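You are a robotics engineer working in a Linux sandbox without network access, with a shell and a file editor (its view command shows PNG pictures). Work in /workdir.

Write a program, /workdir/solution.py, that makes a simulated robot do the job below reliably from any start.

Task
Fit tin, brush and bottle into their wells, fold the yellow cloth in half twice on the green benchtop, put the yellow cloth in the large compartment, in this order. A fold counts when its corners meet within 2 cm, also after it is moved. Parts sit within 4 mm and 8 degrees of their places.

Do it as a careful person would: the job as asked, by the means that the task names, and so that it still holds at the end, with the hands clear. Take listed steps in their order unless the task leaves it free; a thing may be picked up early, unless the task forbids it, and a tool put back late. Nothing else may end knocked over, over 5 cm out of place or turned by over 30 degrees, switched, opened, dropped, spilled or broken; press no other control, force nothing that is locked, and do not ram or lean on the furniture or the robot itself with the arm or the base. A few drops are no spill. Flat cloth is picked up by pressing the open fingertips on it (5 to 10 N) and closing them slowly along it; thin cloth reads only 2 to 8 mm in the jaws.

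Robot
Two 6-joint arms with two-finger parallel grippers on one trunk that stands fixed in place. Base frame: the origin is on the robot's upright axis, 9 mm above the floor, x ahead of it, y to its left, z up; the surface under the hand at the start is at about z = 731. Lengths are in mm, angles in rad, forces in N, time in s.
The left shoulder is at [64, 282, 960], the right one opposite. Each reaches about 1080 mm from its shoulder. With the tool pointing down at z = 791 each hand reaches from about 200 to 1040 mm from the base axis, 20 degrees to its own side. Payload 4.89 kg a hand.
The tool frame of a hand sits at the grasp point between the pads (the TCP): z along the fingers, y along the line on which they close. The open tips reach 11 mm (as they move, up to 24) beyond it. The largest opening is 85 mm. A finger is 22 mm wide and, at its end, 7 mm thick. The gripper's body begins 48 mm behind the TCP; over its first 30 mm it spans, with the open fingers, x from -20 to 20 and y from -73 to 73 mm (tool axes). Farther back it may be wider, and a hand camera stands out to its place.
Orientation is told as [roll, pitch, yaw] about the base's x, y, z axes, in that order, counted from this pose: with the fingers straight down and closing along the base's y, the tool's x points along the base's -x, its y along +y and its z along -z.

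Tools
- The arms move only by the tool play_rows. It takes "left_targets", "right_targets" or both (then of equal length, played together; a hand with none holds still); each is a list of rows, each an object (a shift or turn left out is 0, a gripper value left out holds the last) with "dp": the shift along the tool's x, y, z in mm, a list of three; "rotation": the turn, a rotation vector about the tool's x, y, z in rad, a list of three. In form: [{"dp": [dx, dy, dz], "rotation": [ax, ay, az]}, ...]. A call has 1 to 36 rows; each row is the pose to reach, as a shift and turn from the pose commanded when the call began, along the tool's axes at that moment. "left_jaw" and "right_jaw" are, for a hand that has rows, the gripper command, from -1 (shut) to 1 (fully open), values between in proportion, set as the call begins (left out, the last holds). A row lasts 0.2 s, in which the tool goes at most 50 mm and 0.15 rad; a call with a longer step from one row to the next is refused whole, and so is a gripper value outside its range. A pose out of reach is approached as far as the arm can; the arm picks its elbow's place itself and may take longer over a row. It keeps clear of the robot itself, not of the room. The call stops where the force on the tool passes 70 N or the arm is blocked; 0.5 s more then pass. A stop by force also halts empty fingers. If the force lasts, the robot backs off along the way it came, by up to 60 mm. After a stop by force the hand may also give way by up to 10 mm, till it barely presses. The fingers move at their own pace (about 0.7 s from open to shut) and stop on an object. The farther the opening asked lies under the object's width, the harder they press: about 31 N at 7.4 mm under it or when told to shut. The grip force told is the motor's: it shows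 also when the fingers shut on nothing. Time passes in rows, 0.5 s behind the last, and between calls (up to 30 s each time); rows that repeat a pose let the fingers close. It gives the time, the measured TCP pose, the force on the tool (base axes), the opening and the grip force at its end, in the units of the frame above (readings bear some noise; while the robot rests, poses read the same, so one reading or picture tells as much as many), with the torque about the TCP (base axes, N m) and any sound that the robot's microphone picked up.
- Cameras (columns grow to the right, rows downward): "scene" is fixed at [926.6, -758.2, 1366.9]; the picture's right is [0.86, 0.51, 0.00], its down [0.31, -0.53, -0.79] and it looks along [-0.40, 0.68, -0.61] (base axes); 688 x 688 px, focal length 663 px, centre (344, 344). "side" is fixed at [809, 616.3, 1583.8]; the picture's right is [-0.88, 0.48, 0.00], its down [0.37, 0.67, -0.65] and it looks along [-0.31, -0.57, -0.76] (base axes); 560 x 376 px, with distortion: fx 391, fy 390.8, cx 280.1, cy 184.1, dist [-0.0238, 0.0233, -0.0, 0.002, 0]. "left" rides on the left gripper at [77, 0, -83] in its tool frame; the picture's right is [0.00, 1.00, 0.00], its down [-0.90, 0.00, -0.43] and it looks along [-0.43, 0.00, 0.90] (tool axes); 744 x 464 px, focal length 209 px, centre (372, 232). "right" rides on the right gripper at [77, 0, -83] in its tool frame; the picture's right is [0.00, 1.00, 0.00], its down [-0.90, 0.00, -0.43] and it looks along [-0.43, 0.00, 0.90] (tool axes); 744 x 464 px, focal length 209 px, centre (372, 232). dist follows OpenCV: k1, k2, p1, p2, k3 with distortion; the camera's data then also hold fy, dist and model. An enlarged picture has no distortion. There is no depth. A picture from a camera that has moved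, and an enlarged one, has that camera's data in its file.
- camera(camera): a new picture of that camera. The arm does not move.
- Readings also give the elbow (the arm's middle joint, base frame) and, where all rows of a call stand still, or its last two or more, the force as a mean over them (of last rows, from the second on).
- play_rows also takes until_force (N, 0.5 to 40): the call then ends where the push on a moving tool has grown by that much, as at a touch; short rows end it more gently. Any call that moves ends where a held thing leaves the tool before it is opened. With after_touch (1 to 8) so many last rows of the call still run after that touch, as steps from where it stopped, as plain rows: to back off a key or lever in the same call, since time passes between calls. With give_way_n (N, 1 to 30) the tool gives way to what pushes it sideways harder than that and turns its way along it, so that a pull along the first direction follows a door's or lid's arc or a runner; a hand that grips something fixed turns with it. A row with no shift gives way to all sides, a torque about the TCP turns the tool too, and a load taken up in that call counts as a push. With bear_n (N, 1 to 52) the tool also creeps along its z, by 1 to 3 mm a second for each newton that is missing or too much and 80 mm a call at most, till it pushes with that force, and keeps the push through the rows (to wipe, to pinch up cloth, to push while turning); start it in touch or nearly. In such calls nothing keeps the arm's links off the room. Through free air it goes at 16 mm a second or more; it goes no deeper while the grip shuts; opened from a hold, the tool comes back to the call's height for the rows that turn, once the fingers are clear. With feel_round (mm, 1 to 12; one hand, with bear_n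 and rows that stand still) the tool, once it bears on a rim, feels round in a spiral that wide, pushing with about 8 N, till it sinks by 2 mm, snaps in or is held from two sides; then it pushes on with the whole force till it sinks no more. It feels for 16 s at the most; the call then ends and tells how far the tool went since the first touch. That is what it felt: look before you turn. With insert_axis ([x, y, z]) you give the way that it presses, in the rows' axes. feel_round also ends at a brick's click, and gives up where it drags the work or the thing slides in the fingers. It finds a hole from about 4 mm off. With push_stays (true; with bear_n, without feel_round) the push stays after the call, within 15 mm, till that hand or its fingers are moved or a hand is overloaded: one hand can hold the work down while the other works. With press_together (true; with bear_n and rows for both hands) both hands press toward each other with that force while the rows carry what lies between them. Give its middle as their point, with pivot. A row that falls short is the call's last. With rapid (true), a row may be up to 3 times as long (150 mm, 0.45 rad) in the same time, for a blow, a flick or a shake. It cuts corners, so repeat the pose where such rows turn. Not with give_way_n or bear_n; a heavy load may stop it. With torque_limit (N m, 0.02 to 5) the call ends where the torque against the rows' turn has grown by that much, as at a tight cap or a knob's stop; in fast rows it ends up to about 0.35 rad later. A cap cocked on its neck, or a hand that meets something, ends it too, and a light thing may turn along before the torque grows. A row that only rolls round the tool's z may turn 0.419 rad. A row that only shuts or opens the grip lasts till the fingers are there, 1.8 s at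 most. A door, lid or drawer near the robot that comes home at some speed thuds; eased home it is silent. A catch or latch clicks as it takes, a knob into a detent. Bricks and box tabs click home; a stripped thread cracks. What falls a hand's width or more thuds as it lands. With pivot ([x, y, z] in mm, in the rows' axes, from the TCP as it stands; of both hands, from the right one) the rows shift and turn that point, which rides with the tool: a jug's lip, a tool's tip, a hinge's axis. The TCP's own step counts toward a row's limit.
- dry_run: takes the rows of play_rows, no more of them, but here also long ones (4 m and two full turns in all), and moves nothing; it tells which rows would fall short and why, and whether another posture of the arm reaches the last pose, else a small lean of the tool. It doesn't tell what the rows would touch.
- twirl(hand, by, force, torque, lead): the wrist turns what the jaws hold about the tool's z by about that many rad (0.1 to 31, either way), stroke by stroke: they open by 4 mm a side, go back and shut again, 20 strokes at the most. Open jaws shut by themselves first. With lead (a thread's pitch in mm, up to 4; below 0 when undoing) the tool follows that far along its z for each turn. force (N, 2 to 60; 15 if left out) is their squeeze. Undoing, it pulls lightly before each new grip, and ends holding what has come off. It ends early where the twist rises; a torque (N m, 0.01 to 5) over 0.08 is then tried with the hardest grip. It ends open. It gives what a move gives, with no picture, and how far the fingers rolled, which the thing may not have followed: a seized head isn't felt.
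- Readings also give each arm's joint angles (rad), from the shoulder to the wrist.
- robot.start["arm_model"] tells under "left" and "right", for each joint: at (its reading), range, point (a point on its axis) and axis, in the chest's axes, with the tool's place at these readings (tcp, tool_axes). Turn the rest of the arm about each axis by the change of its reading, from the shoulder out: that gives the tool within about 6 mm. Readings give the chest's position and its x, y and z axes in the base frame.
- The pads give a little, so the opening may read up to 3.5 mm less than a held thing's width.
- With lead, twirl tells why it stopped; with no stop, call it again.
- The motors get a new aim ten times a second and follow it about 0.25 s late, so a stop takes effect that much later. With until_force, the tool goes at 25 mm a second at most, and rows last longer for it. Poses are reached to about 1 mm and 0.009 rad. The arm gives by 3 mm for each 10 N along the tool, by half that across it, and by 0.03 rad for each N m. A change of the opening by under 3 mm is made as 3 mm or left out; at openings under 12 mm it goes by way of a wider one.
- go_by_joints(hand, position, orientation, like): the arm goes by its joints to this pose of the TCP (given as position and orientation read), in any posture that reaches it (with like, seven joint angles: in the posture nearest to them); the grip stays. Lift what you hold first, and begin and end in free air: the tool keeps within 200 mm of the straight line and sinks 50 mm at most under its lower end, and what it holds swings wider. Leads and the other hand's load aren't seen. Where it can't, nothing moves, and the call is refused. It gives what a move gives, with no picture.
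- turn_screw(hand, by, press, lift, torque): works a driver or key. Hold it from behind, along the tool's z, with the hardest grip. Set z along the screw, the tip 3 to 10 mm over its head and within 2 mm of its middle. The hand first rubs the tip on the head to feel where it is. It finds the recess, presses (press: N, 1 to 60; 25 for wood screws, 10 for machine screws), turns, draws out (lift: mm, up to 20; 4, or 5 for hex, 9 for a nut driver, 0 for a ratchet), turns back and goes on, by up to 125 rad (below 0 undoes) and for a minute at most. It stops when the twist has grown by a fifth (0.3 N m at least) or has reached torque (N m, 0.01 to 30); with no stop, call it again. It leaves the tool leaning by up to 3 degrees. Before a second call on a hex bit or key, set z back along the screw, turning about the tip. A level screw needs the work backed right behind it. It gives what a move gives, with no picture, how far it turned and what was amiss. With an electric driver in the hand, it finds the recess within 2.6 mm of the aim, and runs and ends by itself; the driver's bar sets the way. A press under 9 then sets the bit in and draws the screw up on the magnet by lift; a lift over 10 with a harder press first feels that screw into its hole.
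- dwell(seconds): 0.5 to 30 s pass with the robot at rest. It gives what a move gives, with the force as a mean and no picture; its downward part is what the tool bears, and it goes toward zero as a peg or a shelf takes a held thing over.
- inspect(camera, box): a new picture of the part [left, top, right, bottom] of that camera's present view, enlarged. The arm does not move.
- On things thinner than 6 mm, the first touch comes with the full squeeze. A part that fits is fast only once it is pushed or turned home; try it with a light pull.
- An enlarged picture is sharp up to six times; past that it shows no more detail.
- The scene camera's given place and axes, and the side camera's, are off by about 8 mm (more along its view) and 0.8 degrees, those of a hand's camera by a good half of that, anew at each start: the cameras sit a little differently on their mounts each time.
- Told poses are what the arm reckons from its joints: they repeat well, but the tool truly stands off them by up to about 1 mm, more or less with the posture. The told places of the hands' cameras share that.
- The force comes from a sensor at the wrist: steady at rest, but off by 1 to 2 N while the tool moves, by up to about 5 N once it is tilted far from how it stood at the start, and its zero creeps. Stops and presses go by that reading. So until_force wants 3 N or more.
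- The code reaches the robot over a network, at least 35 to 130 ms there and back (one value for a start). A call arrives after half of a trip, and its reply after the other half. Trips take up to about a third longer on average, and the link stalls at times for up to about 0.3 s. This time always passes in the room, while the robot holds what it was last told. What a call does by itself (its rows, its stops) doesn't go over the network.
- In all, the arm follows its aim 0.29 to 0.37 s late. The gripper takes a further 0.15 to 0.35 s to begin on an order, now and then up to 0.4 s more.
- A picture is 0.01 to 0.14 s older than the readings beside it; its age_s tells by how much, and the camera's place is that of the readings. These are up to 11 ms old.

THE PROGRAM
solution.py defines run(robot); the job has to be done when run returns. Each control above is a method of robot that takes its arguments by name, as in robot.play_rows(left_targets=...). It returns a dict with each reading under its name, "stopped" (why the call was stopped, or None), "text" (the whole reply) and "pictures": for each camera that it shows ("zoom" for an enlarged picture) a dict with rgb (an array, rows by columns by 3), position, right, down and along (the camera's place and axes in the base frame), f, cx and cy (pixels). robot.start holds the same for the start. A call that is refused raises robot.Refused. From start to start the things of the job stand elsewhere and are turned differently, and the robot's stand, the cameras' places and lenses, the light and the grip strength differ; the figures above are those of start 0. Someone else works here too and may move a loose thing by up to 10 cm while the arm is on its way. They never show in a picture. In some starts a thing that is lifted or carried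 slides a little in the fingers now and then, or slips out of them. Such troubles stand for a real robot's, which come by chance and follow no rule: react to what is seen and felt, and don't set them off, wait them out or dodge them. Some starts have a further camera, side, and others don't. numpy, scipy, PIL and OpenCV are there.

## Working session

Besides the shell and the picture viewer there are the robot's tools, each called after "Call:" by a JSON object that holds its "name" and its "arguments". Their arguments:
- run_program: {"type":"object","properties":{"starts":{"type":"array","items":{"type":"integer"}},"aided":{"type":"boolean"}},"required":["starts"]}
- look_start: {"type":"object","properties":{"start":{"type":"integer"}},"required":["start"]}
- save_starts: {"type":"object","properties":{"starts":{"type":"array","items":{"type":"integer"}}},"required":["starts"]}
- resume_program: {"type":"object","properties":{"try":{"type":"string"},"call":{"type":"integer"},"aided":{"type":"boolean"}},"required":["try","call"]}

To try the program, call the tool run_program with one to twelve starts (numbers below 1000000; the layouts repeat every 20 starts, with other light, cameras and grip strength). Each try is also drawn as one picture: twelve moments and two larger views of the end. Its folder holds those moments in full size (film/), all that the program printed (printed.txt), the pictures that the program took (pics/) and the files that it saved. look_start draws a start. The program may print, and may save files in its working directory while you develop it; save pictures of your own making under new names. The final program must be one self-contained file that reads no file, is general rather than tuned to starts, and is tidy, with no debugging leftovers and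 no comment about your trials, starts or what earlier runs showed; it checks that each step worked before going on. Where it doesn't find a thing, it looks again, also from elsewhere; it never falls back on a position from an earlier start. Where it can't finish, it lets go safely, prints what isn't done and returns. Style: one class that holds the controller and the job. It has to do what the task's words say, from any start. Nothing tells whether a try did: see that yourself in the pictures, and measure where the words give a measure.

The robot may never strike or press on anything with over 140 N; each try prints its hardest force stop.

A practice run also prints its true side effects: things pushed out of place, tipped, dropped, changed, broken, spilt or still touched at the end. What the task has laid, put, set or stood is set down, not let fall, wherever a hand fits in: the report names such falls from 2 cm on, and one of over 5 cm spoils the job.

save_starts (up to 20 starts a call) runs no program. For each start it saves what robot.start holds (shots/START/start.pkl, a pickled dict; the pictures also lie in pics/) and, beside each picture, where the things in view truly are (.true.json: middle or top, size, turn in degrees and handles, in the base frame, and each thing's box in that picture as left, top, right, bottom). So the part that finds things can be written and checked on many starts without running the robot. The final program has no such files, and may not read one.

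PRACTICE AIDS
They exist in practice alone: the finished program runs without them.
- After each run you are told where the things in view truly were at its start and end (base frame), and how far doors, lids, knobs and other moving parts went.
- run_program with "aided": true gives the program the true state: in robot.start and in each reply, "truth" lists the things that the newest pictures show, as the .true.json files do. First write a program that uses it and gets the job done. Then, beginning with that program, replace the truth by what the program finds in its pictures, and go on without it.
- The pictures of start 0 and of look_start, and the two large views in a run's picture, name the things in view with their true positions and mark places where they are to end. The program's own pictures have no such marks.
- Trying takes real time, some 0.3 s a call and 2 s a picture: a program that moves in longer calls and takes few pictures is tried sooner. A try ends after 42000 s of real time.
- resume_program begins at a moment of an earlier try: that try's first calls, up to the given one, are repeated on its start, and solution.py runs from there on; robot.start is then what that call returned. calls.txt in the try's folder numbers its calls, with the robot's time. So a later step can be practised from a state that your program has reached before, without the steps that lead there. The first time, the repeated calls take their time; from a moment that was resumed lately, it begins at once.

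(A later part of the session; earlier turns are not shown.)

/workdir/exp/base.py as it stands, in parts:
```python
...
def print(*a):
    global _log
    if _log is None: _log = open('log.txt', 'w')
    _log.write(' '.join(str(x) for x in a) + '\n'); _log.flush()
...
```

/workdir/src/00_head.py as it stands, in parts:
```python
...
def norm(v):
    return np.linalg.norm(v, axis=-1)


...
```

```bash
cd /workdir && cat > a35.py <<'EOF'
import sys,glob,re,numpy as np
E=[]
for r in sys.argv[1:]:
  for d in sorted(glob.glob(f'runs/{r}_start*')):
    for l in open(d+'/log.txt'):
        if l.startswith('REL stowed'): E.append((d[5:8]+'_'+d[14:],np.array([[float(x) for x in m.split()] for m in re.findall(r'\(([-\d ]+)\)',l)])))
rows=[]
for n,e in E:
    D=np.linalg.norm(e[:,None]-e[None],axis=-1).max(); o=[]
    for k in (-0.25,0.3,0.6):
        a=e[:,:2]-k*e[:,2:]
        o.append(max((a[i]-a[j]).max() for i in range(4) for j in range(i,4)))
    rows.append((D,n,o,e[:,2].max()-4,e))
for D,n,o,h,e in sorted(rows,key=lambda r:-r[0])[:36]: print('%.0f'%D,n,np.round(o),'h',h,' '.join('(%d %d %d)'%tuple(x) for x in e))
print(len(rows))
EOF
python3 a35.py 100 101 102 103 104 109 110
```

```text
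36 102_0 [0. 3. 5.] h 7.0 (0 0 4) (36 0 4) (35 5 10) (35 7 11)
35 102_0 [26. 34. 38.] h 14.0 (0 0 5) (13 15 4) (-5 10 11) (3 -15 18)
33 100_2 [16. 27. 34.] h 28.0 (0 0 5) (-5 -1 12) (6 -4 11) (-15 -11 32)
31 102_13 [30. 30. 30.] h 20.0 (0 0 20) (0 -4 24) (-18 -16 19) (-29 -11 22)
31 102_5 [15. 24. 30.] h 23.0 (0 0 5) (0 -3 13) (1 -1 15) (-17 -13 27)
29 102_12 [14. 23. 28.] h 23.0 (0 0 5) (0 -1 9) (3 -3 11) (-15 -11 27)
27 102_6 [14. 23. 29.] h 22.0 (0 0 6) (-1 -1 8) (1 5 11) (-17 -8 26)
23 104_38 [12. 19. 25.] h 18.0 (0 0 4) (-1 -1 10) (1 -1 12) (-14 -4 22)
21 109_53 [ 9. 11. 16.] h 17.0 (0 0 5) (5 -10 9) (16 -8 16) (13 -6 21)
20 102_10 [13. 18. 20.] h 17.0 (0 0 12) (-1 -2 12) (10 -15 21) (3 1 14)
20 104_30 [12. 12. 12.] h 6.0 (0 0 4) (14 -12 4) (20 -2 4) (19 -1 10)
20 110_54 [18. 20. 21.] h 12.0 (0 0 7) (-4 -1 8) (3 -6 14) (-16 -1 16)
18 104_34 [ 8. 13. 17.] h 16.0 (0 0 4) (0 -3 10) (3 -6 10) (-7 -6 20)
18 104_25 [ 8. 13. 18.] h 16.0 (0 0 4) (1 -2 12) (2 -3 14) (-8 -3 20)
17 102_17 [ 2.  6. 11.] h 21.0 (0 0 8) (4 0 11) (8 0 17) (4 -1 25)
16 102_12 [ 2.  8. 12.] h 14.0 (0 0 5) (4 -2 7) (9 9 5) (5 8 18)
16 103_2 [4. 6. 8.] h 6.0 (0 0 5) (-2 6 6) (3 13 5) (-2 15 10)
16 110_45 [ 8. 14. 17.] h 13.0 (0 0 5) (-1 -3 13) (-3 3 14) (-10 2 17)
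16 110_58 [14. 16. 17.] h 6.0 (0 0 6) (0 -1 6) (12 3 6) (-3 1 10)
16 102_0 [ 8. 12. 15.] h 13.0 (0 0 5) (-1 -2 11) (1 -5 11) (-8 -6 17)
15 104_31 [ 5. 12. 16.] h 13.0 (0 0 4) (0 -5 12) (2 -7 14) (-2 -8 17)
15 102_10 [ 8. 10. 14.] h 14.0 (0 0 5) (1 -1 12) (3 6 14) (-6 3 18)
14 102_15 [2. 4. 6.] h 7.0 (0 0 7) (1 -2 8) (14 3 5) (12 2 11)
14 109_48 [ 8. 12. 15.] h 14.0 (0 0 8) (0 -2 10) (5 -9 18) (-3 -7 18)
14 109_41 [2. 5. 8.] h 13.0 (0 0 6) (1 -2 7) (1 5 16) (-1 8 17)
14 104_29 [ 6.  8. 10.] h 15.0 (0 0 5) (0 -7 9) (6 -3 13) (1 -2 19)
14 102_8 [ 2.  8. 11.] h 15.0 (0 0 5) (-2 -3 8) (3 2 7) (-1 1 19)
14 102_1 [ 9. 10. 10.] h 5.0 (0 0 5) (1 -9 7) (6 4 8) (-3 4 9)
14 101_2 [ 6.  9. 11.] h 11.0 (0 0 5) (1 -7 7) (6 3 6) (0 4 15)
14 104_26 [2. 6. 8.] h 13.0 (0 0 5) (3 -2 7) (8 2 8) (5 4 17)
14 110_57 [12. 13. 15.] h 6.0 (0 0 4) (-5 -1 6) (1 -6 8) (-11 0 10)
13 102_13 [ 6. 12. 15.] h 12.0 (0 0 5) (-3 -3 7) (5 4 6) (-4 3 16)
13 102_8 [ 4.  8. 10.] h 8.0 (0 0 5) (2 0 6) (12 6 5) (6 4 12)
13 102_3 [2. 3. 4.] h 10.0 (0 0 5) (5 -2 7) (9 0 7) (9 3 14)
13 104_31 [10. 11. 14.] h 8.0 (0 0 4) (-1 -4 6) (5 -9 12) (-5 -4 12)
13 102_3 [ 2.  8. 11.] h 13.0 (0 0 5) (-1 -2 6) (6 6 5) (2 3 17)
64
```

```bash
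cd /workdir && ls && wc -l src/* && cat build.sh && cat mk.sh
```

```text
__pycache__
a1.py
a10.py
a11.py
a12.py
a13.py
a14.py
a15.py
a16.py
a17.py
a18.py
a19.py
a2.py
a20.py
a21.py
a22.py
a23.py
a24.py
a25.py
a26.py
a27.py
a28.py
a28b.py
a29.py
a3.py
a30.py
a31.py
a32.py
a33.py
a34.py
a35.py
a4.py
a5.py
a6.py
a7.py
a8.py
a9.py
b1.py
b2.py
b3.pk
b3.py
b4.py
b5.py
b6.py
b7.py
b8.py
b9.py
build.sh
c1.py
c2.py
c3.py
c4.py
c5.py
core.py
crop.py
d1.py
d2.py
d3.py
dev.py
ed.py
exp
geo.py
kin.py
lg.sh
looks.sh
mk.sh
mont.py
names.py
pics
rep.sh
runs
scan.pk
scan.py
scan2.py
scan3.py
scan4.py
sh.sh
shots
solution.py
sp.sh
src
src_old_047
src_old_053
src_old_060
src_old_079
src_old_100
src_old_102
src_old_104
src_old_109
src_old_110
start0
t1.py
util.py
view
  192 src/00_head.py
  151 src/10_motion.py
  147 src/20_camera.py
  135 src/30_survey.py
  329 src/40_parts.py
  330 src/50_spread.py
  186 src/60_fold.py
   51 src/90_job.py
 1521 total
#!/bin/bash
# usage: build.sh [experiment.py [mark.pk ...]]
cd /workdir; cat src/*.py > core.py
if [ -z "$1" ]; then cp core.py solution.py; exit; fi
cat core.py dev.py > solution.py
python3 -c "
import sys,zlib,base64,re
print('BLOBS = {}')
for f in sys.argv[1:]: print('BLOB = BLOBS[%s] =' % re.search(r'start(\d+)', f).group(1), repr(base64.b64encode(zlib.compress(open(f,'rb').read())).decode()))" "${@:2}" >> solution.py
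cat $1 >> solution.py; python3 -m py_compile solution.py
#!/bin/bash
# usage: mk.sh X [mark.pk]
cd /workdir; cat exp/z0.py exp/$1.py > exp/_.py; ./build.sh exp/_.py "${@:2}"
mkdir -p /tmp/000_start0 && cd /tmp/000_start0 && python3 -c "import runpy;runpy.run_path('/workdir/solution.py');print('import ok')"
```

```bash
cd /workdir && cat src/00_head* src/10_motion* src/20_camera*
```

```text
"""Packs a boot-care box: tin, brush and bottle go into their wells, then the yellow cloth is
spread, folded in half twice and laid into the large compartment.

Lengths are in mm, angles in rad. A hand's pose is [x, y, z, yaw, lean_x, lean_y]: the fingers
point down, leaning toward the horizontal vector `lean` by its length. A place on the bench is
[x, y, angle].
"""
import cv2
import numpy as np
from scipy import ndimage
from scipy.optimize import least_squares
from scipy.spatial.transform import Rotation

HANDS = ("left", "right")
SIDE = {"left": 1.0, "right": -1.0}
OTHER = {"left": "right", "right": "left"}
OPEN = 85.0
BENCH_AREA = ((700.0, 0.0), (450.0, 900.0))  # middle and half size of the area in which things are looked for

# The box, measured from the middle of its insert: first toward the insert's outer long side,
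# then along the insert toward the tin's well.
INSERT_HALF = (40.0, 103.0)
INSERT_HEIGHT, FLOOR_HEIGHT = 28.0, 4.0
BOX_MIDDLE, BOX_HALF = (-103.0, 0.0), (146.0, 106.0)
COMPARTMENT_MIDDLE, COMPARTMENT_HALF = (-143.0, 0.0), 102.0
WELL_DEPTH = 10.0

# half: half length and half width of the outline seen from above, which lies at `outline_z`;
# width: across the jaws; tips: height of the fingertips over the part's foot while it is held.
PARTS = {
    "tin": dict(half=(28.0, 28.0), outline_z=21.5, height=25.0, width=56.0, tips=13.5,
                well=68.0, well_half=(29.0, 29.0)),
    "brush": dict(half=(40.0, 17.0), outline_z=22.0, height=28.0, width=34.0, tips=13.0,
                  well=-12.0, well_half=(18.0, 41.0)),
    "bottle": dict(half=(10.0, 10.0), outline_z=61.5, height=66.0, width=30.0, tips=18.0,
                   well=-81.0, well_half=(16.0, 16.0)),
}
# The same for parts that have fallen over, with the quarter turns that set them upright.
FALLEN = {
    "tin": dict(outline_z=23.0, height=25.0, width=56.0, tips=6.0, turns=2),
    "brush": dict(outline_z=32.0, height=34.0, width=80.0, tips=6.0, turns=1),
    "bottle": dict(outline_z=22.0, height=30.0, width=30.0, tips=6.0, turns=1),
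}
CARRYING_HEIGHT = 18.0

HEAP_HEIGHT = 85.0
CLOTH_SIDE = 305.0
LAYING_LEAN = 0.7
RIDGE_INSET = 14.0  # how far from its ends the midline is pinched
HALVED = ((-157, -20), (157, -20), (157, 140), (-157, 140))  # the halved cloth, seen from between the fingertips
FACE_GRIP = (33.0, -24.0)  # where it is gripped for the second fold, seen from its near open corner
LANDING_SHIFT = {"left": (-5.0, 0.0), "right": (3.0, 0.0)}  # from the grips' mirror images: ahead and aside
TWO_LAYERS = 2.15  # the jaws stay wider than this on two layers of cloth
MOST_CURL = 12.0  # a far corner that curls more may be tucked under by the first fold
MOST_SHORTFALL = 12.3  # how far a layer may end from the rim near corners that are to meet
BENCH_LEEWAY = 2.5  # the checks on the bench are milder by this than the last one, in the box

# What a fold leaves: the lengths of its sides, their tolerance, and the places where corners are to meet.
ONCE_FOLDED = dict(sides=(318, 157, 318, 157), tolerance=11, meeting=[2, 3])
TWICE_FOLDED = dict(sides=(156, 156, 151, 156), tolerance=23, meeting=[2])

# The hands' way as the hanging cloth is laid out: share of the way, height, and share of their turn.
# The lower hem slides from its first touch on, which sweeps its corners outward.
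SPREADING_WAY = ((0.02, 312, 0), (0.17, 288, 0), (0.31, 260, 0.05), (0.48, 215, 0.15), (0.7, 135, 0.5), (0.91, 40, 0.9), (1, 15, 1))

# The midline's way to its place as the hanging halves are laid down: aside, height and lean.
LAYING_WAY = ((300, 165, 0.55), (200, 115, 0.6), (60, 45, 0.7), (0, 15, 0.7))

# The left jaws' way, seen from the halved cloth's near open corner: ahead, aside, height, lean and opening;
# then the right hand's shift ahead and aside, and its height. It raises the cloth over the lower finger.
SCOOPING_WAY = ((2, -66, 45, 0.7, 66, 0, 0, 15), (10, -66, 29, 0.85, 66, 15, 27, 86), (64, -66, 32, 1.0, 66, 15, 27, 86),
                (52, -66, 32, 1.0, 30, 15, 27, 86), (48, -52, 32, 1.0, 30, 10, 15, 65), (43, -26, 30, 1.0, 14, 4, 0, 42))

# The fingertips' way around the second crease: ahead and up in lengths of the flap, the left hand's
# lean, the right hand's roll, and its lean.
FOLDING_ARC = ((-0.8, 0.36, 0.65, 0.45, 0.95), (-0.4, 0.74, 0.2, 1.1, 1.2), (0.0, 0.95, -0.15, 1.7, 1.2),
               (0.45, 0.8, -0.55, 2.3, 1.1), (0.8, 0.41, -0.7, 2.6, 0.85), (0.93, 0.21, -0.7, 2.6, 0.8),
               (1.0, 0.13, -0.7, 2.6, 0.8))

# The closed corner's way around the compartment's middle: ahead, aside, height and turn. The cloth
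# trails along the near wall and is then swung square.
STOWING_WAY = ((-115, 220, 70, -2.0), (-75, 110, 100, -1.55), (-45, -20, 110, -1.4), (10, -40, 90, -1.05),
               (52, -53, 45, -0.8), (73, -69, 14, -0.8))


def vec(*values):
    return np.array(values, float)


def norm(v):
    return np.linalg.norm(v, axis=-1)


def unit(v):
    return np.asarray(v, float) / np.maximum(norm(v), 1e-9)[..., None]


def heading(angle):
    return vec(np.cos(angle), np.sin(angle))


def bearing(v):
    return np.arctan2(v[1], v[0])


def wrap(angle, period=2 * np.pi):
    return (angle + period / 2) % period - period / 2


def turned(points, angle):
    return np.asarray(points, float) @ np.array([heading(angle), heading(angle + np.pi / 2)])


def placed(points, place):
    return turned(points, place[2]) + place[:2]


def rectangle(half):
    return np.array([(-1, -1), (1, -1), (1, 1), (-1, 1)]) * np.asarray(half, float)


def pose(xy, z, yaw=0.0, lean=(0.0, 0.0)):
    return vec(xy[0], xy[1], z, yaw, lean[0], lean[1])


def at_height(q, z):
    return pose(q, z, q[3], q[4:])


def drawn_back(q, distance):
    """The pose moved against the direction in which its fingers point."""
    return q - np.append(distance * tool_axes(q)[:, 2], np.zeros(3))


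def tool_axes(q):
    turn = Rotation.from_rotvec([q[5], -q[4], 0]) * Rotation.from_rotvec([0, 0, q[3]])
    return turn.as_matrix() @ np.diag([-1.0, 1.0, -1.0])


def tip_length(opening):
    """How far the fingertips reach beyond the grasp point at this opening."""
    return np.interp(opening, [0, 20, 40, 60, 85], [23.8, 24.1, 22.3, 18.8, 10.8])


def contour(points):
    return np.ascontiguousarray(points, np.float32)


def extent(points):
    """The middle, the short side and the long side of the smallest rectangle around the points."""
    corners = np.float64(cv2.boxPoints(cv2.minAreaRect(contour(points))))
    return corners.mean(axis=0), *sorted((corners[1] - corners[0], corners[2] - corners[1]), key=norm)


def area_around(points, margin):
    return (points.max(axis=0) + points.min(axis=0)) / 2, np.ptp(points, axis=0) / 2 + margin


def resampled(polygon, step):
    """Evenly spaced points along a closed polygon, counter-clockwise."""
    if cv2.contourArea(contour(polygon), oriented=True) < 0:
        polygon = polygon[::-1]
    ring = np.vstack([polygon, polygon[:1]])
    along = np.append(0, np.cumsum(norm(np.diff(ring, axis=0))))
    marks = np.arange(0, along[-1] - step / 2, step)
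    return np.column_stack([np.interp(marks, along, coordinate) for coordinate in ring.T])


def depth_inside(polygon, point):
    """Distance of a point from a polygon's rim, negative outside."""
    return cv2.pointPolygonTest(contour(polygon), (float(point[0]), float(point[1])), True)


class BootCareJob:
    """The controller and the job. A step that cannot be finished raises RuntimeError."""

    def __init__(self, robot):
        self.robot = robot
        self.reading = robot.start
        self.asked = dict.fromkeys(HANDS, OPEN)
        self.mount = {hand: np.zeros(6) for hand in HANDS}
        self.bench_z = 740.0
        self.bench = None
        self.box = None
        self.places = {}
        self.seated = []
        self.heap = None
        self.stage = None
        self.ridge = None
        self.let_go_at = [vec(0, 0)]
        self.stowed = False

    # ------------------------------------------------------------------ arms

    def where(self, hand):
        """The measured pose; its yaw is counted along the wrist's own range of turn."""
        turn = Rotation.from_euler("xyz", self.reading[hand + "_orientation"]).as_matrix()
        lean = unit(-turn[:2, 2]) * np.arccos(np.clip(turn[2, 2], -1, 1))
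        ahead = Rotation.from_rotvec([-lean[1], lean[0], 0]).apply(turn[:, 0])
        joints = self.reading[hand + "_joint angles"]
        rough = SIDE[hand] * (joints[6] - joints[0])
        position = self.reading[hand + "_position"]
        return pose(position, position[2], rough + wrap(bearing(ahead) - rough), lean)

    def opening(self, hand):
        return self.reading[hand + "_width"]

    def arm_base(self, hand):
        return vec(*self.robot.start["arm_model"][hand]["point"][0][:2])

    def arm_bearing(self, hand, xy):
        """The direction in which the arm stretches when its wrist stands over xy."""
        away = xy[:2] - self.arm_base(hand)
        return bearing(away) + SIDE[hand] * np.arcsin(134 / max(norm(away), 135))

    def spare_reach(self, hand, q):
        """How much farther the arm could stretch or fold at this pose."""
        along = tool_axes(q)[:, 2]
        wrist = q[:3] - 242 * along
        angle = self.arm_bearing(hand, wrist)
        wrist = wrist - 100 * unit(np.cross([*heading(angle + np.pi / 2), 0], -along))
        out = (wrist[:2] - self.arm_base(hand)) @ heading(angle)
        stretch = np.hypot(out, wrist[2] - 960)
        return min(805 - stretch, stretch - 220, out - 80)

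    def handier(self, xy):
        return max(HANDS, key=lambda hand: self.spare_reach(hand, self.tip_pose(xy, 0, 0)))

    def easy_yaw(self, hand, xy, yaw, period=np.pi):
        """Of the yaws that equal `yaw` up to `period`, the one that twists the wrist least."""
        straight = self.arm_bearing(hand, xy)
        return straight + wrap(yaw - straight, period)

    def rows_for(self, hand, path):
        start, rows, turn = self.where(hand), [], np.zeros(3)
        axes = tool_axes(start)
        for q in path:
            short = Rotation.from_matrix(axes.T @ tool_axes(q)).as_rotvec()
            turn = min(short, short - 2 * np.pi * unit(short), key=lambda way: norm(way - turn))
            rows.append(dict(dp=(axes.T @ (q[:3] - start[:3])).tolist(), rotation=turn.tolist()))
        return rows

    def play(self, paths, jaws=None, **options):
        """Plays lists of poses, one pose a row; tells whether all of them ran."""
        self.asked.update(jaws or {})
        for first in range(0, max(max(map(len, paths.values())) - 1, 1), 35):
            call = {hand + "_targets": self.rows_for(hand, path[first:first + 36]) for hand, path in paths.items()}
            for hand, opening in (jaws or {}).items():
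                call[hand + "_jaw"] = float(np.clip(2 * opening / OPEN - 1, -1, 1))
            try:
                self.reading = self.robot.play_rows(**call, **options)
            except self.robot.Refused:  # the arm fell short of the rows before these
                return False
            if self.reading["stopped"]:
                return False
        return True

    def paths_through(self, goals, step, turn_step):
        """For each hand the poses, at most `step` apart, that lead through its goals in step with the other."""
        ways = np.array([np.vstack([self.where(hand), goal]) for hand, goal in goals.items()]).swapaxes(0, 1)
        rows = []
        for start, end in zip(ways, ways[1:]):
            change = end - start
            turn = abs(change[:, 3]) + norm(change[:, 4:])
            count = int(np.ceil(max(norm(change[:, :3]).max() / step, turn.max() / turn_step, 1)))
            rows += [start + change * (i + 1) / count for i in range(count)]
        return {hand: [row[i] for row in rows] for i, hand in enumerate(goals)}

    def move(self, goals, step=40.0, jaws=None, rest=0, **options):
        paths = self.paths_through(goals, step, 0.4 if options.get("rapid") else 0.13)
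        return self.play({hand: path + path[-1:] * rest for hand, path in paths.items()}, jaws, **options)

    def can_move(self, goals):
        """Whether the arms get through these poses without meeting a limit or each other."""
        paths = self.paths_through(goals, 120, 0.4)
        reply = self.robot.dry_run(**{hand + "_targets": self.rows_for(hand, path[:36]) for hand, path in paths.items()})
        return "fall short" not in reply["text"]

    def fingertips(self, hand):
        return drawn_back(self.where(hand), -tip_length(0))[:3] - [0, 0, self.bench_z]

    def tip_pose(self, xy, height, yaw, lean=(0.0, 0.0)):
        """The pose at which the shut fingertips are at xy, `height` over the bench."""
        return drawn_back(pose(xy, self.bench_z + height, yaw, lean), tip_length(0))

    def reaching(self, hand, xy, height, yaw, lean=(0.0, 0.0), across=None):
        """A tip pose that leans as far as the arm needs to get there, if given only along `across`."""
        outward = unit(xy - self.arm_base(hand))
        if across is not None:
            outward = across * np.sign(across @ outward)
        straight = self.arm_bearing(hand, xy)
        yaw = straight + np.clip(yaw - straight, -2.8, 2.8)
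        for more in np.arange(0, 1.0 if across is None else 0.35, 0.02):
            q = self.tip_pose(xy, height, yaw, lean + more * outward)
            if self.spare_reach(hand, q) > 15:
                break
        return q

    def settle(self, hand, goal):
        """Goes to a pose and corrects what is left of the error."""
        for _ in range(3):
            free = self.move({hand: goal}, step=20, rest=1, until_force=8)
            error = self.where(hand) - goal
            if not free or (norm(error[:2]) < 0.35 and abs(error[3:]).max() < 0.007):
                break

    def grip(self, jaws, rows=5, **options):
        return self.play({hand: [self.where(hand)] * rows for hand in jaws}, jaws, **options)

    def touch_down(self, hand, lowest, force=4.0, step=4.0):
        """Lowers the hand until it touches something; tells whether it did."""
        return not self.move({hand: at_height(self.where(hand), lowest)}, step, until_force=force)

    def rise(self, hand, height, step=40.0):
        here = self.where(hand)
        if here[2] < self.bench_z + height - 3:
            return self.move({hand: at_height(here, self.bench_z + height)}, step)
        return True

    def rest_pose(self, hand):
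        outward = SIDE[hand] * 0.7
        xy = self.arm_base(hand) + 450 * heading(outward)
        return pose(xy, self.bench_z + 280, self.arm_bearing(hand, xy))

    def way_to(self, hand, goal):
        """Poses that lead an empty hand to a goal over everything that stands on the bench."""
        here, safe = self.where(hand), self.bench_z + 130
        if norm(goal[:2] - here[:2]) < 12:
            return [here, here, goal]
        return [at_height(here, max(here[2], safe)), at_height(goal, max(goal[2], safe)), goal]

    def withdraw(self, *hands):
        ways = {hand: self.way_to(hand, self.rest_pose(hand)) for hand in hands
                if norm((self.where(hand) - self.rest_pose(hand))[:3]) > 30 and not self.has_cloth(hand)}
        if ways:
            self.move(ways, step=48)

    def travel(self, hand, goal, opening=None, rest=0):
        """Takes an empty hand to a pose, once the other arm has withdrawn to its side."""
        self.withdraw(OTHER[hand])
        jaws = None if opening is None else {hand: opening}
        return self.move({hand: self.way_to(hand, goal)}, step=48, jaws=jaws, rest=rest)

    # --------------------------------------------------------------- cameras

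    @staticmethod
    def remounted(view, mount):
        """The view with its camera shifted and turned by `mount`, in the camera's own axes."""
        return dict(view, position=view["position"] + view["axes"] @ mount[:3],
                    axes=view["axes"] @ Rotation.from_rotvec(mount[3:]).as_matrix())

    def calibrated(self, view):
        return self.remounted(dict(view, **view["told"]), self.mount[view["hand"]])

    @staticmethod
    def project(view, xy, z):
        points = np.concatenate([xy, np.broadcast_to(z, xy.shape[:-1])[..., None]], -1)
        seen = (points - view["position"]) @ view["axes"]
        return view["centre"] + view["f"] * seen[..., :2] / np.maximum(seen[..., 2:], 1.0)

    @staticmethod
    def on_plane(view, pixels, z):
        rays = (pixels - view["centre"]) / view["f"] @ view["axes"][:, :2].T + view["axes"][:, 2]
        drop = np.asarray(z - view["position"][2])[..., None]
        return view["position"][:2] + rays[..., :2] * drop / rays[..., 2:]

    @staticmethod
    def balanced(rgb):
        """The picture scaled so that the bench, its greenest large area, reads (1, 1, 1)."""
        image = cv2.GaussianBlur(np.float32(rgb), (0, 0), 0.7) + 6
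        colours = cv2.resize(image, None, fx=0.2, fy=0.2, interpolation=cv2.INTER_AREA).reshape(-1, 3)
        colours = colours[colours[:, 1] > 0.45 * np.percentile(colours[:, 1], 85)]
        tint = np.log(colours[:, ::2] / colours[:, 1:2])
        bench = tint[:, 0] <= np.percentile(tint[:, 0], 15)
        for _ in range(3):
            distance = norm(tint - np.median(tint[bench], axis=0))
            bench = distance <= max(0.05, np.percentile(distance, 2))
        return image / np.median(colours[bench], axis=0)

    def look(self, hand, area=None, z=None):
        """A picture from a hand's camera, enlarged to the points `area` at height z if given."""
        if area is None:
            picture = self.robot.camera(camera=hand)["pictures"][hand]
        else:
            whole, here = self.robot.start["pictures"][hand], self.where(hand)
            size = vec(*whole["rgb"].shape[1::-1])
            axes = tool_axes(here)
            camera = dict(position=here[:3] + axes @ vec(77, 0, -83), f=whole["f"], centre=size / 2,
                          axes=axes @ np.array([[0, -0.902, -0.432], [1, 0, 0], [0, -0.432, 0.902]]))
            pixels = self.project(self.remounted(camera, self.mount[hand]), area, z)
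            low = np.clip(pixels.min(axis=0) - 3, 0, size - 40)
            high = np.clip(pixels.max(axis=0) + 3, low + 40, size)
            picture = self.robot.inspect(camera=hand, box=[int(v) for v in (*low, *high)])["pictures"]["zoom"]
        told = dict(position=vec(*picture["position"]),
                    axes=np.array([picture["right"], picture["down"], picture["along"]], float).T)
        return self.calibrated(dict(hand=hand, told=told, f=picture["f"], image=self.balanced(picture["rgb"]),
                                    centre=vec(picture["cx"], picture["cy"]) - 0.5))

    def vantage(self, hand, xy, height, yaw=None, spare=25.0):
        """A pose whose camera looks at xy from `height` over the bench, or from as near as it gets."""
        yaw = self.arm_bearing(hand, xy) if yaw is None else yaw
        ahead, homeward = heading(yaw), unit(self.arm_base(hand) + vec(450, 0) - xy)
        for shortfall in np.arange(0, 900, 10):
            eye = xy + shortfall * homeward
            q = pose(eye, self.bench_z + height, yaw, ahead * 0.9 * np.arctan2((xy - eye) @ ahead, height))
            q[:3] -= tool_axes(q) @ vec(77, 0, -83)
            if self.spare_reach(hand, q) > spare:
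                break
        return q

    def plan_view(self, view, middle, half, z, cell):
        """The picture laid onto a level plane: its colours, and the point that each cell stands for."""
        xs, ys = (np.arange(m - h, m + h + cell / 2, cell) for m, h in zip(middle, np.broadcast_to(half, 2)))
        points = np.dstack(np.meshgrid(xs, ys, indexing="ij"))
        pixels = np.float32(self.project(view, points, z))
        blur = 0.4 * cell * view["f"] / norm(view["position"] - [*middle, z])
        image = cv2.GaussianBlur(view["image"], (0, 0), blur) if blur > 0.6 else view["image"]
        colours = cv2.remap(image, pixels[..., 0], pixels[..., 1], cv2.INTER_LINEAR, borderValue=(0.01,) * 3)
        return colours, points

    @staticmethod
    def region(polygon, points):
        """The mask of a plan view's cells that lie within a polygon."""
        cells = (polygon - points[0, 0]) / (points[1, 1] - points[0, 0])
        return cv2.fillPoly(np.zeros(points.shape[:2], np.uint8), [np.int32(np.round(cells[:, ::-1]))], 1) > 0

    @staticmethod
    def tints(colours):
        """Masks for the bench's green and for the colours of the things on it."""
        red, green, blue = np.moveaxis(np.log(colours), -1, 0)
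        a, b = red - green, blue - green
        hue = np.degrees(np.arctan2(b - 0.12, a - 0.16))
        lit = colours.max(axis=-1) > 0.25
        warm = lit & (a - b > 0.2) & (a > 0.1)
        return dict(bench=(abs(a) < 0.075) & (abs(b) < 0.12) & (green > -0.9), warm=warm,
                    red=warm & (a > 0.45) & (hue > np.where(a > 0.62, -48, -36)), blue=lit & (b - a > 0.33),
                    pale=~warm & (a > 0.08) & (green > -0.3), dark=colours.max(axis=-1) < 0.62,
                    redness=a, yellowness=-b)

    @staticmethod
    def blobs(mask, points, least):
        """The outlines of a mask's patches of at least `least` square mm, largest first."""
        contours = cv2.findContours(np.uint8(mask), cv2.RETR_EXTERNAL, cv2.CHAIN_APPROX_NONE)[0]
        outlines = [np.float32(points[c[:, 0, 1], c[:, 0, 0]]) for c in contours]
        return sorted((o for o in outlines if cv2.contourArea(o) >= least), key=cv2.contourArea, reverse=True)

    @staticmethod
    def outline(half, middle=(0.0, 0.0), inward=False):
        """Points and normals [x, y, nx, ny] along a circle, or a rectangle if the halves differ."""
        if half[0] == half[1]:
            normals = np.array([heading(a) for a in np.linspace(0, 2 * np.pi, 40, endpoint=False)])
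            points = normals * half[0]
        else:
            corners = rectangle(half)
            sides = np.roll(corners, -1, axis=0) - corners
            shares = np.linspace(0.2, 0.8, 14) if min(half) < 30 else np.linspace(0.05, 0.95, 24)
            points = (corners[:, None] + sides[:, None] * shares[:, None]).reshape(-1, 2)
            normals = np.repeat(unit(turned(sides, -np.pi / 2)), len(shares), axis=0)
        return np.hstack([points + middle, -normals if inward else normals])

    def find_edges(self, view, image, outline, place, z, span):
        """The pixels where `image` falls most steeply along the normals of a placed outline."""
        points, normals = placed(outline[:, :2], place), turned(outline[:, 2:], place[2])
        steps = np.linspace(-span, span, 61)
        pixels = self.project(view, points[:, None] + steps[:, None] * normals[:, None], np.reshape(z, (-1, 1)))
        profile = ndimage.map_coordinates(image, [pixels[..., 1], pixels[..., 0]], order=1, mode="nearest")
        fall = -ndimage.gaussian_filter1d(profile, 2.0, axis=1, order=1, mode="nearest")
        near_peak = abs(np.arange(len(steps)) - fall.argmax(axis=1)[:, None]) <= 9
        weight = np.maximum(fall - 0.6 * fall.max(axis=1, keepdims=True), 0) * near_peak + 1e-9
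        offsets = weight @ steps / weight.sum(axis=1)
        return self.project(view, points + offsets[:, None] * normals, z)

    def edge_errors(self, view, edges, outline, place, z):
        gaps = self.on_plane(view, edges, z) - placed(outline[:, :2], place)
        return (gaps * turned(outline[:, 2:], place[2])).sum(axis=1)

    def fit_outline(self, view, image, outline, place, z, spans):
        """Fits a level outline to a picture's edges. Gives its place, the height that its size
        speaks for, the edges, and the share of them that lie on it."""
        guess = vec(*place, z)
        for span in spans:
            edges = self.find_edges(view, image, outline, guess[:3], guess[3], span)
            start = guess

            def errors(x):
                return np.append(self.edge_errors(view, edges, outline, x[:3], x[3]), 0.01 * (x - start))

            guess = least_squares(errors, start, loss="cauchy", f_scale=span / 6, x_scale=[1, 1, 0.02, 3]).x
        return guess[:3], guess[3], edges, np.mean(abs(errors(guess)[:-4]) < 0.6)
```

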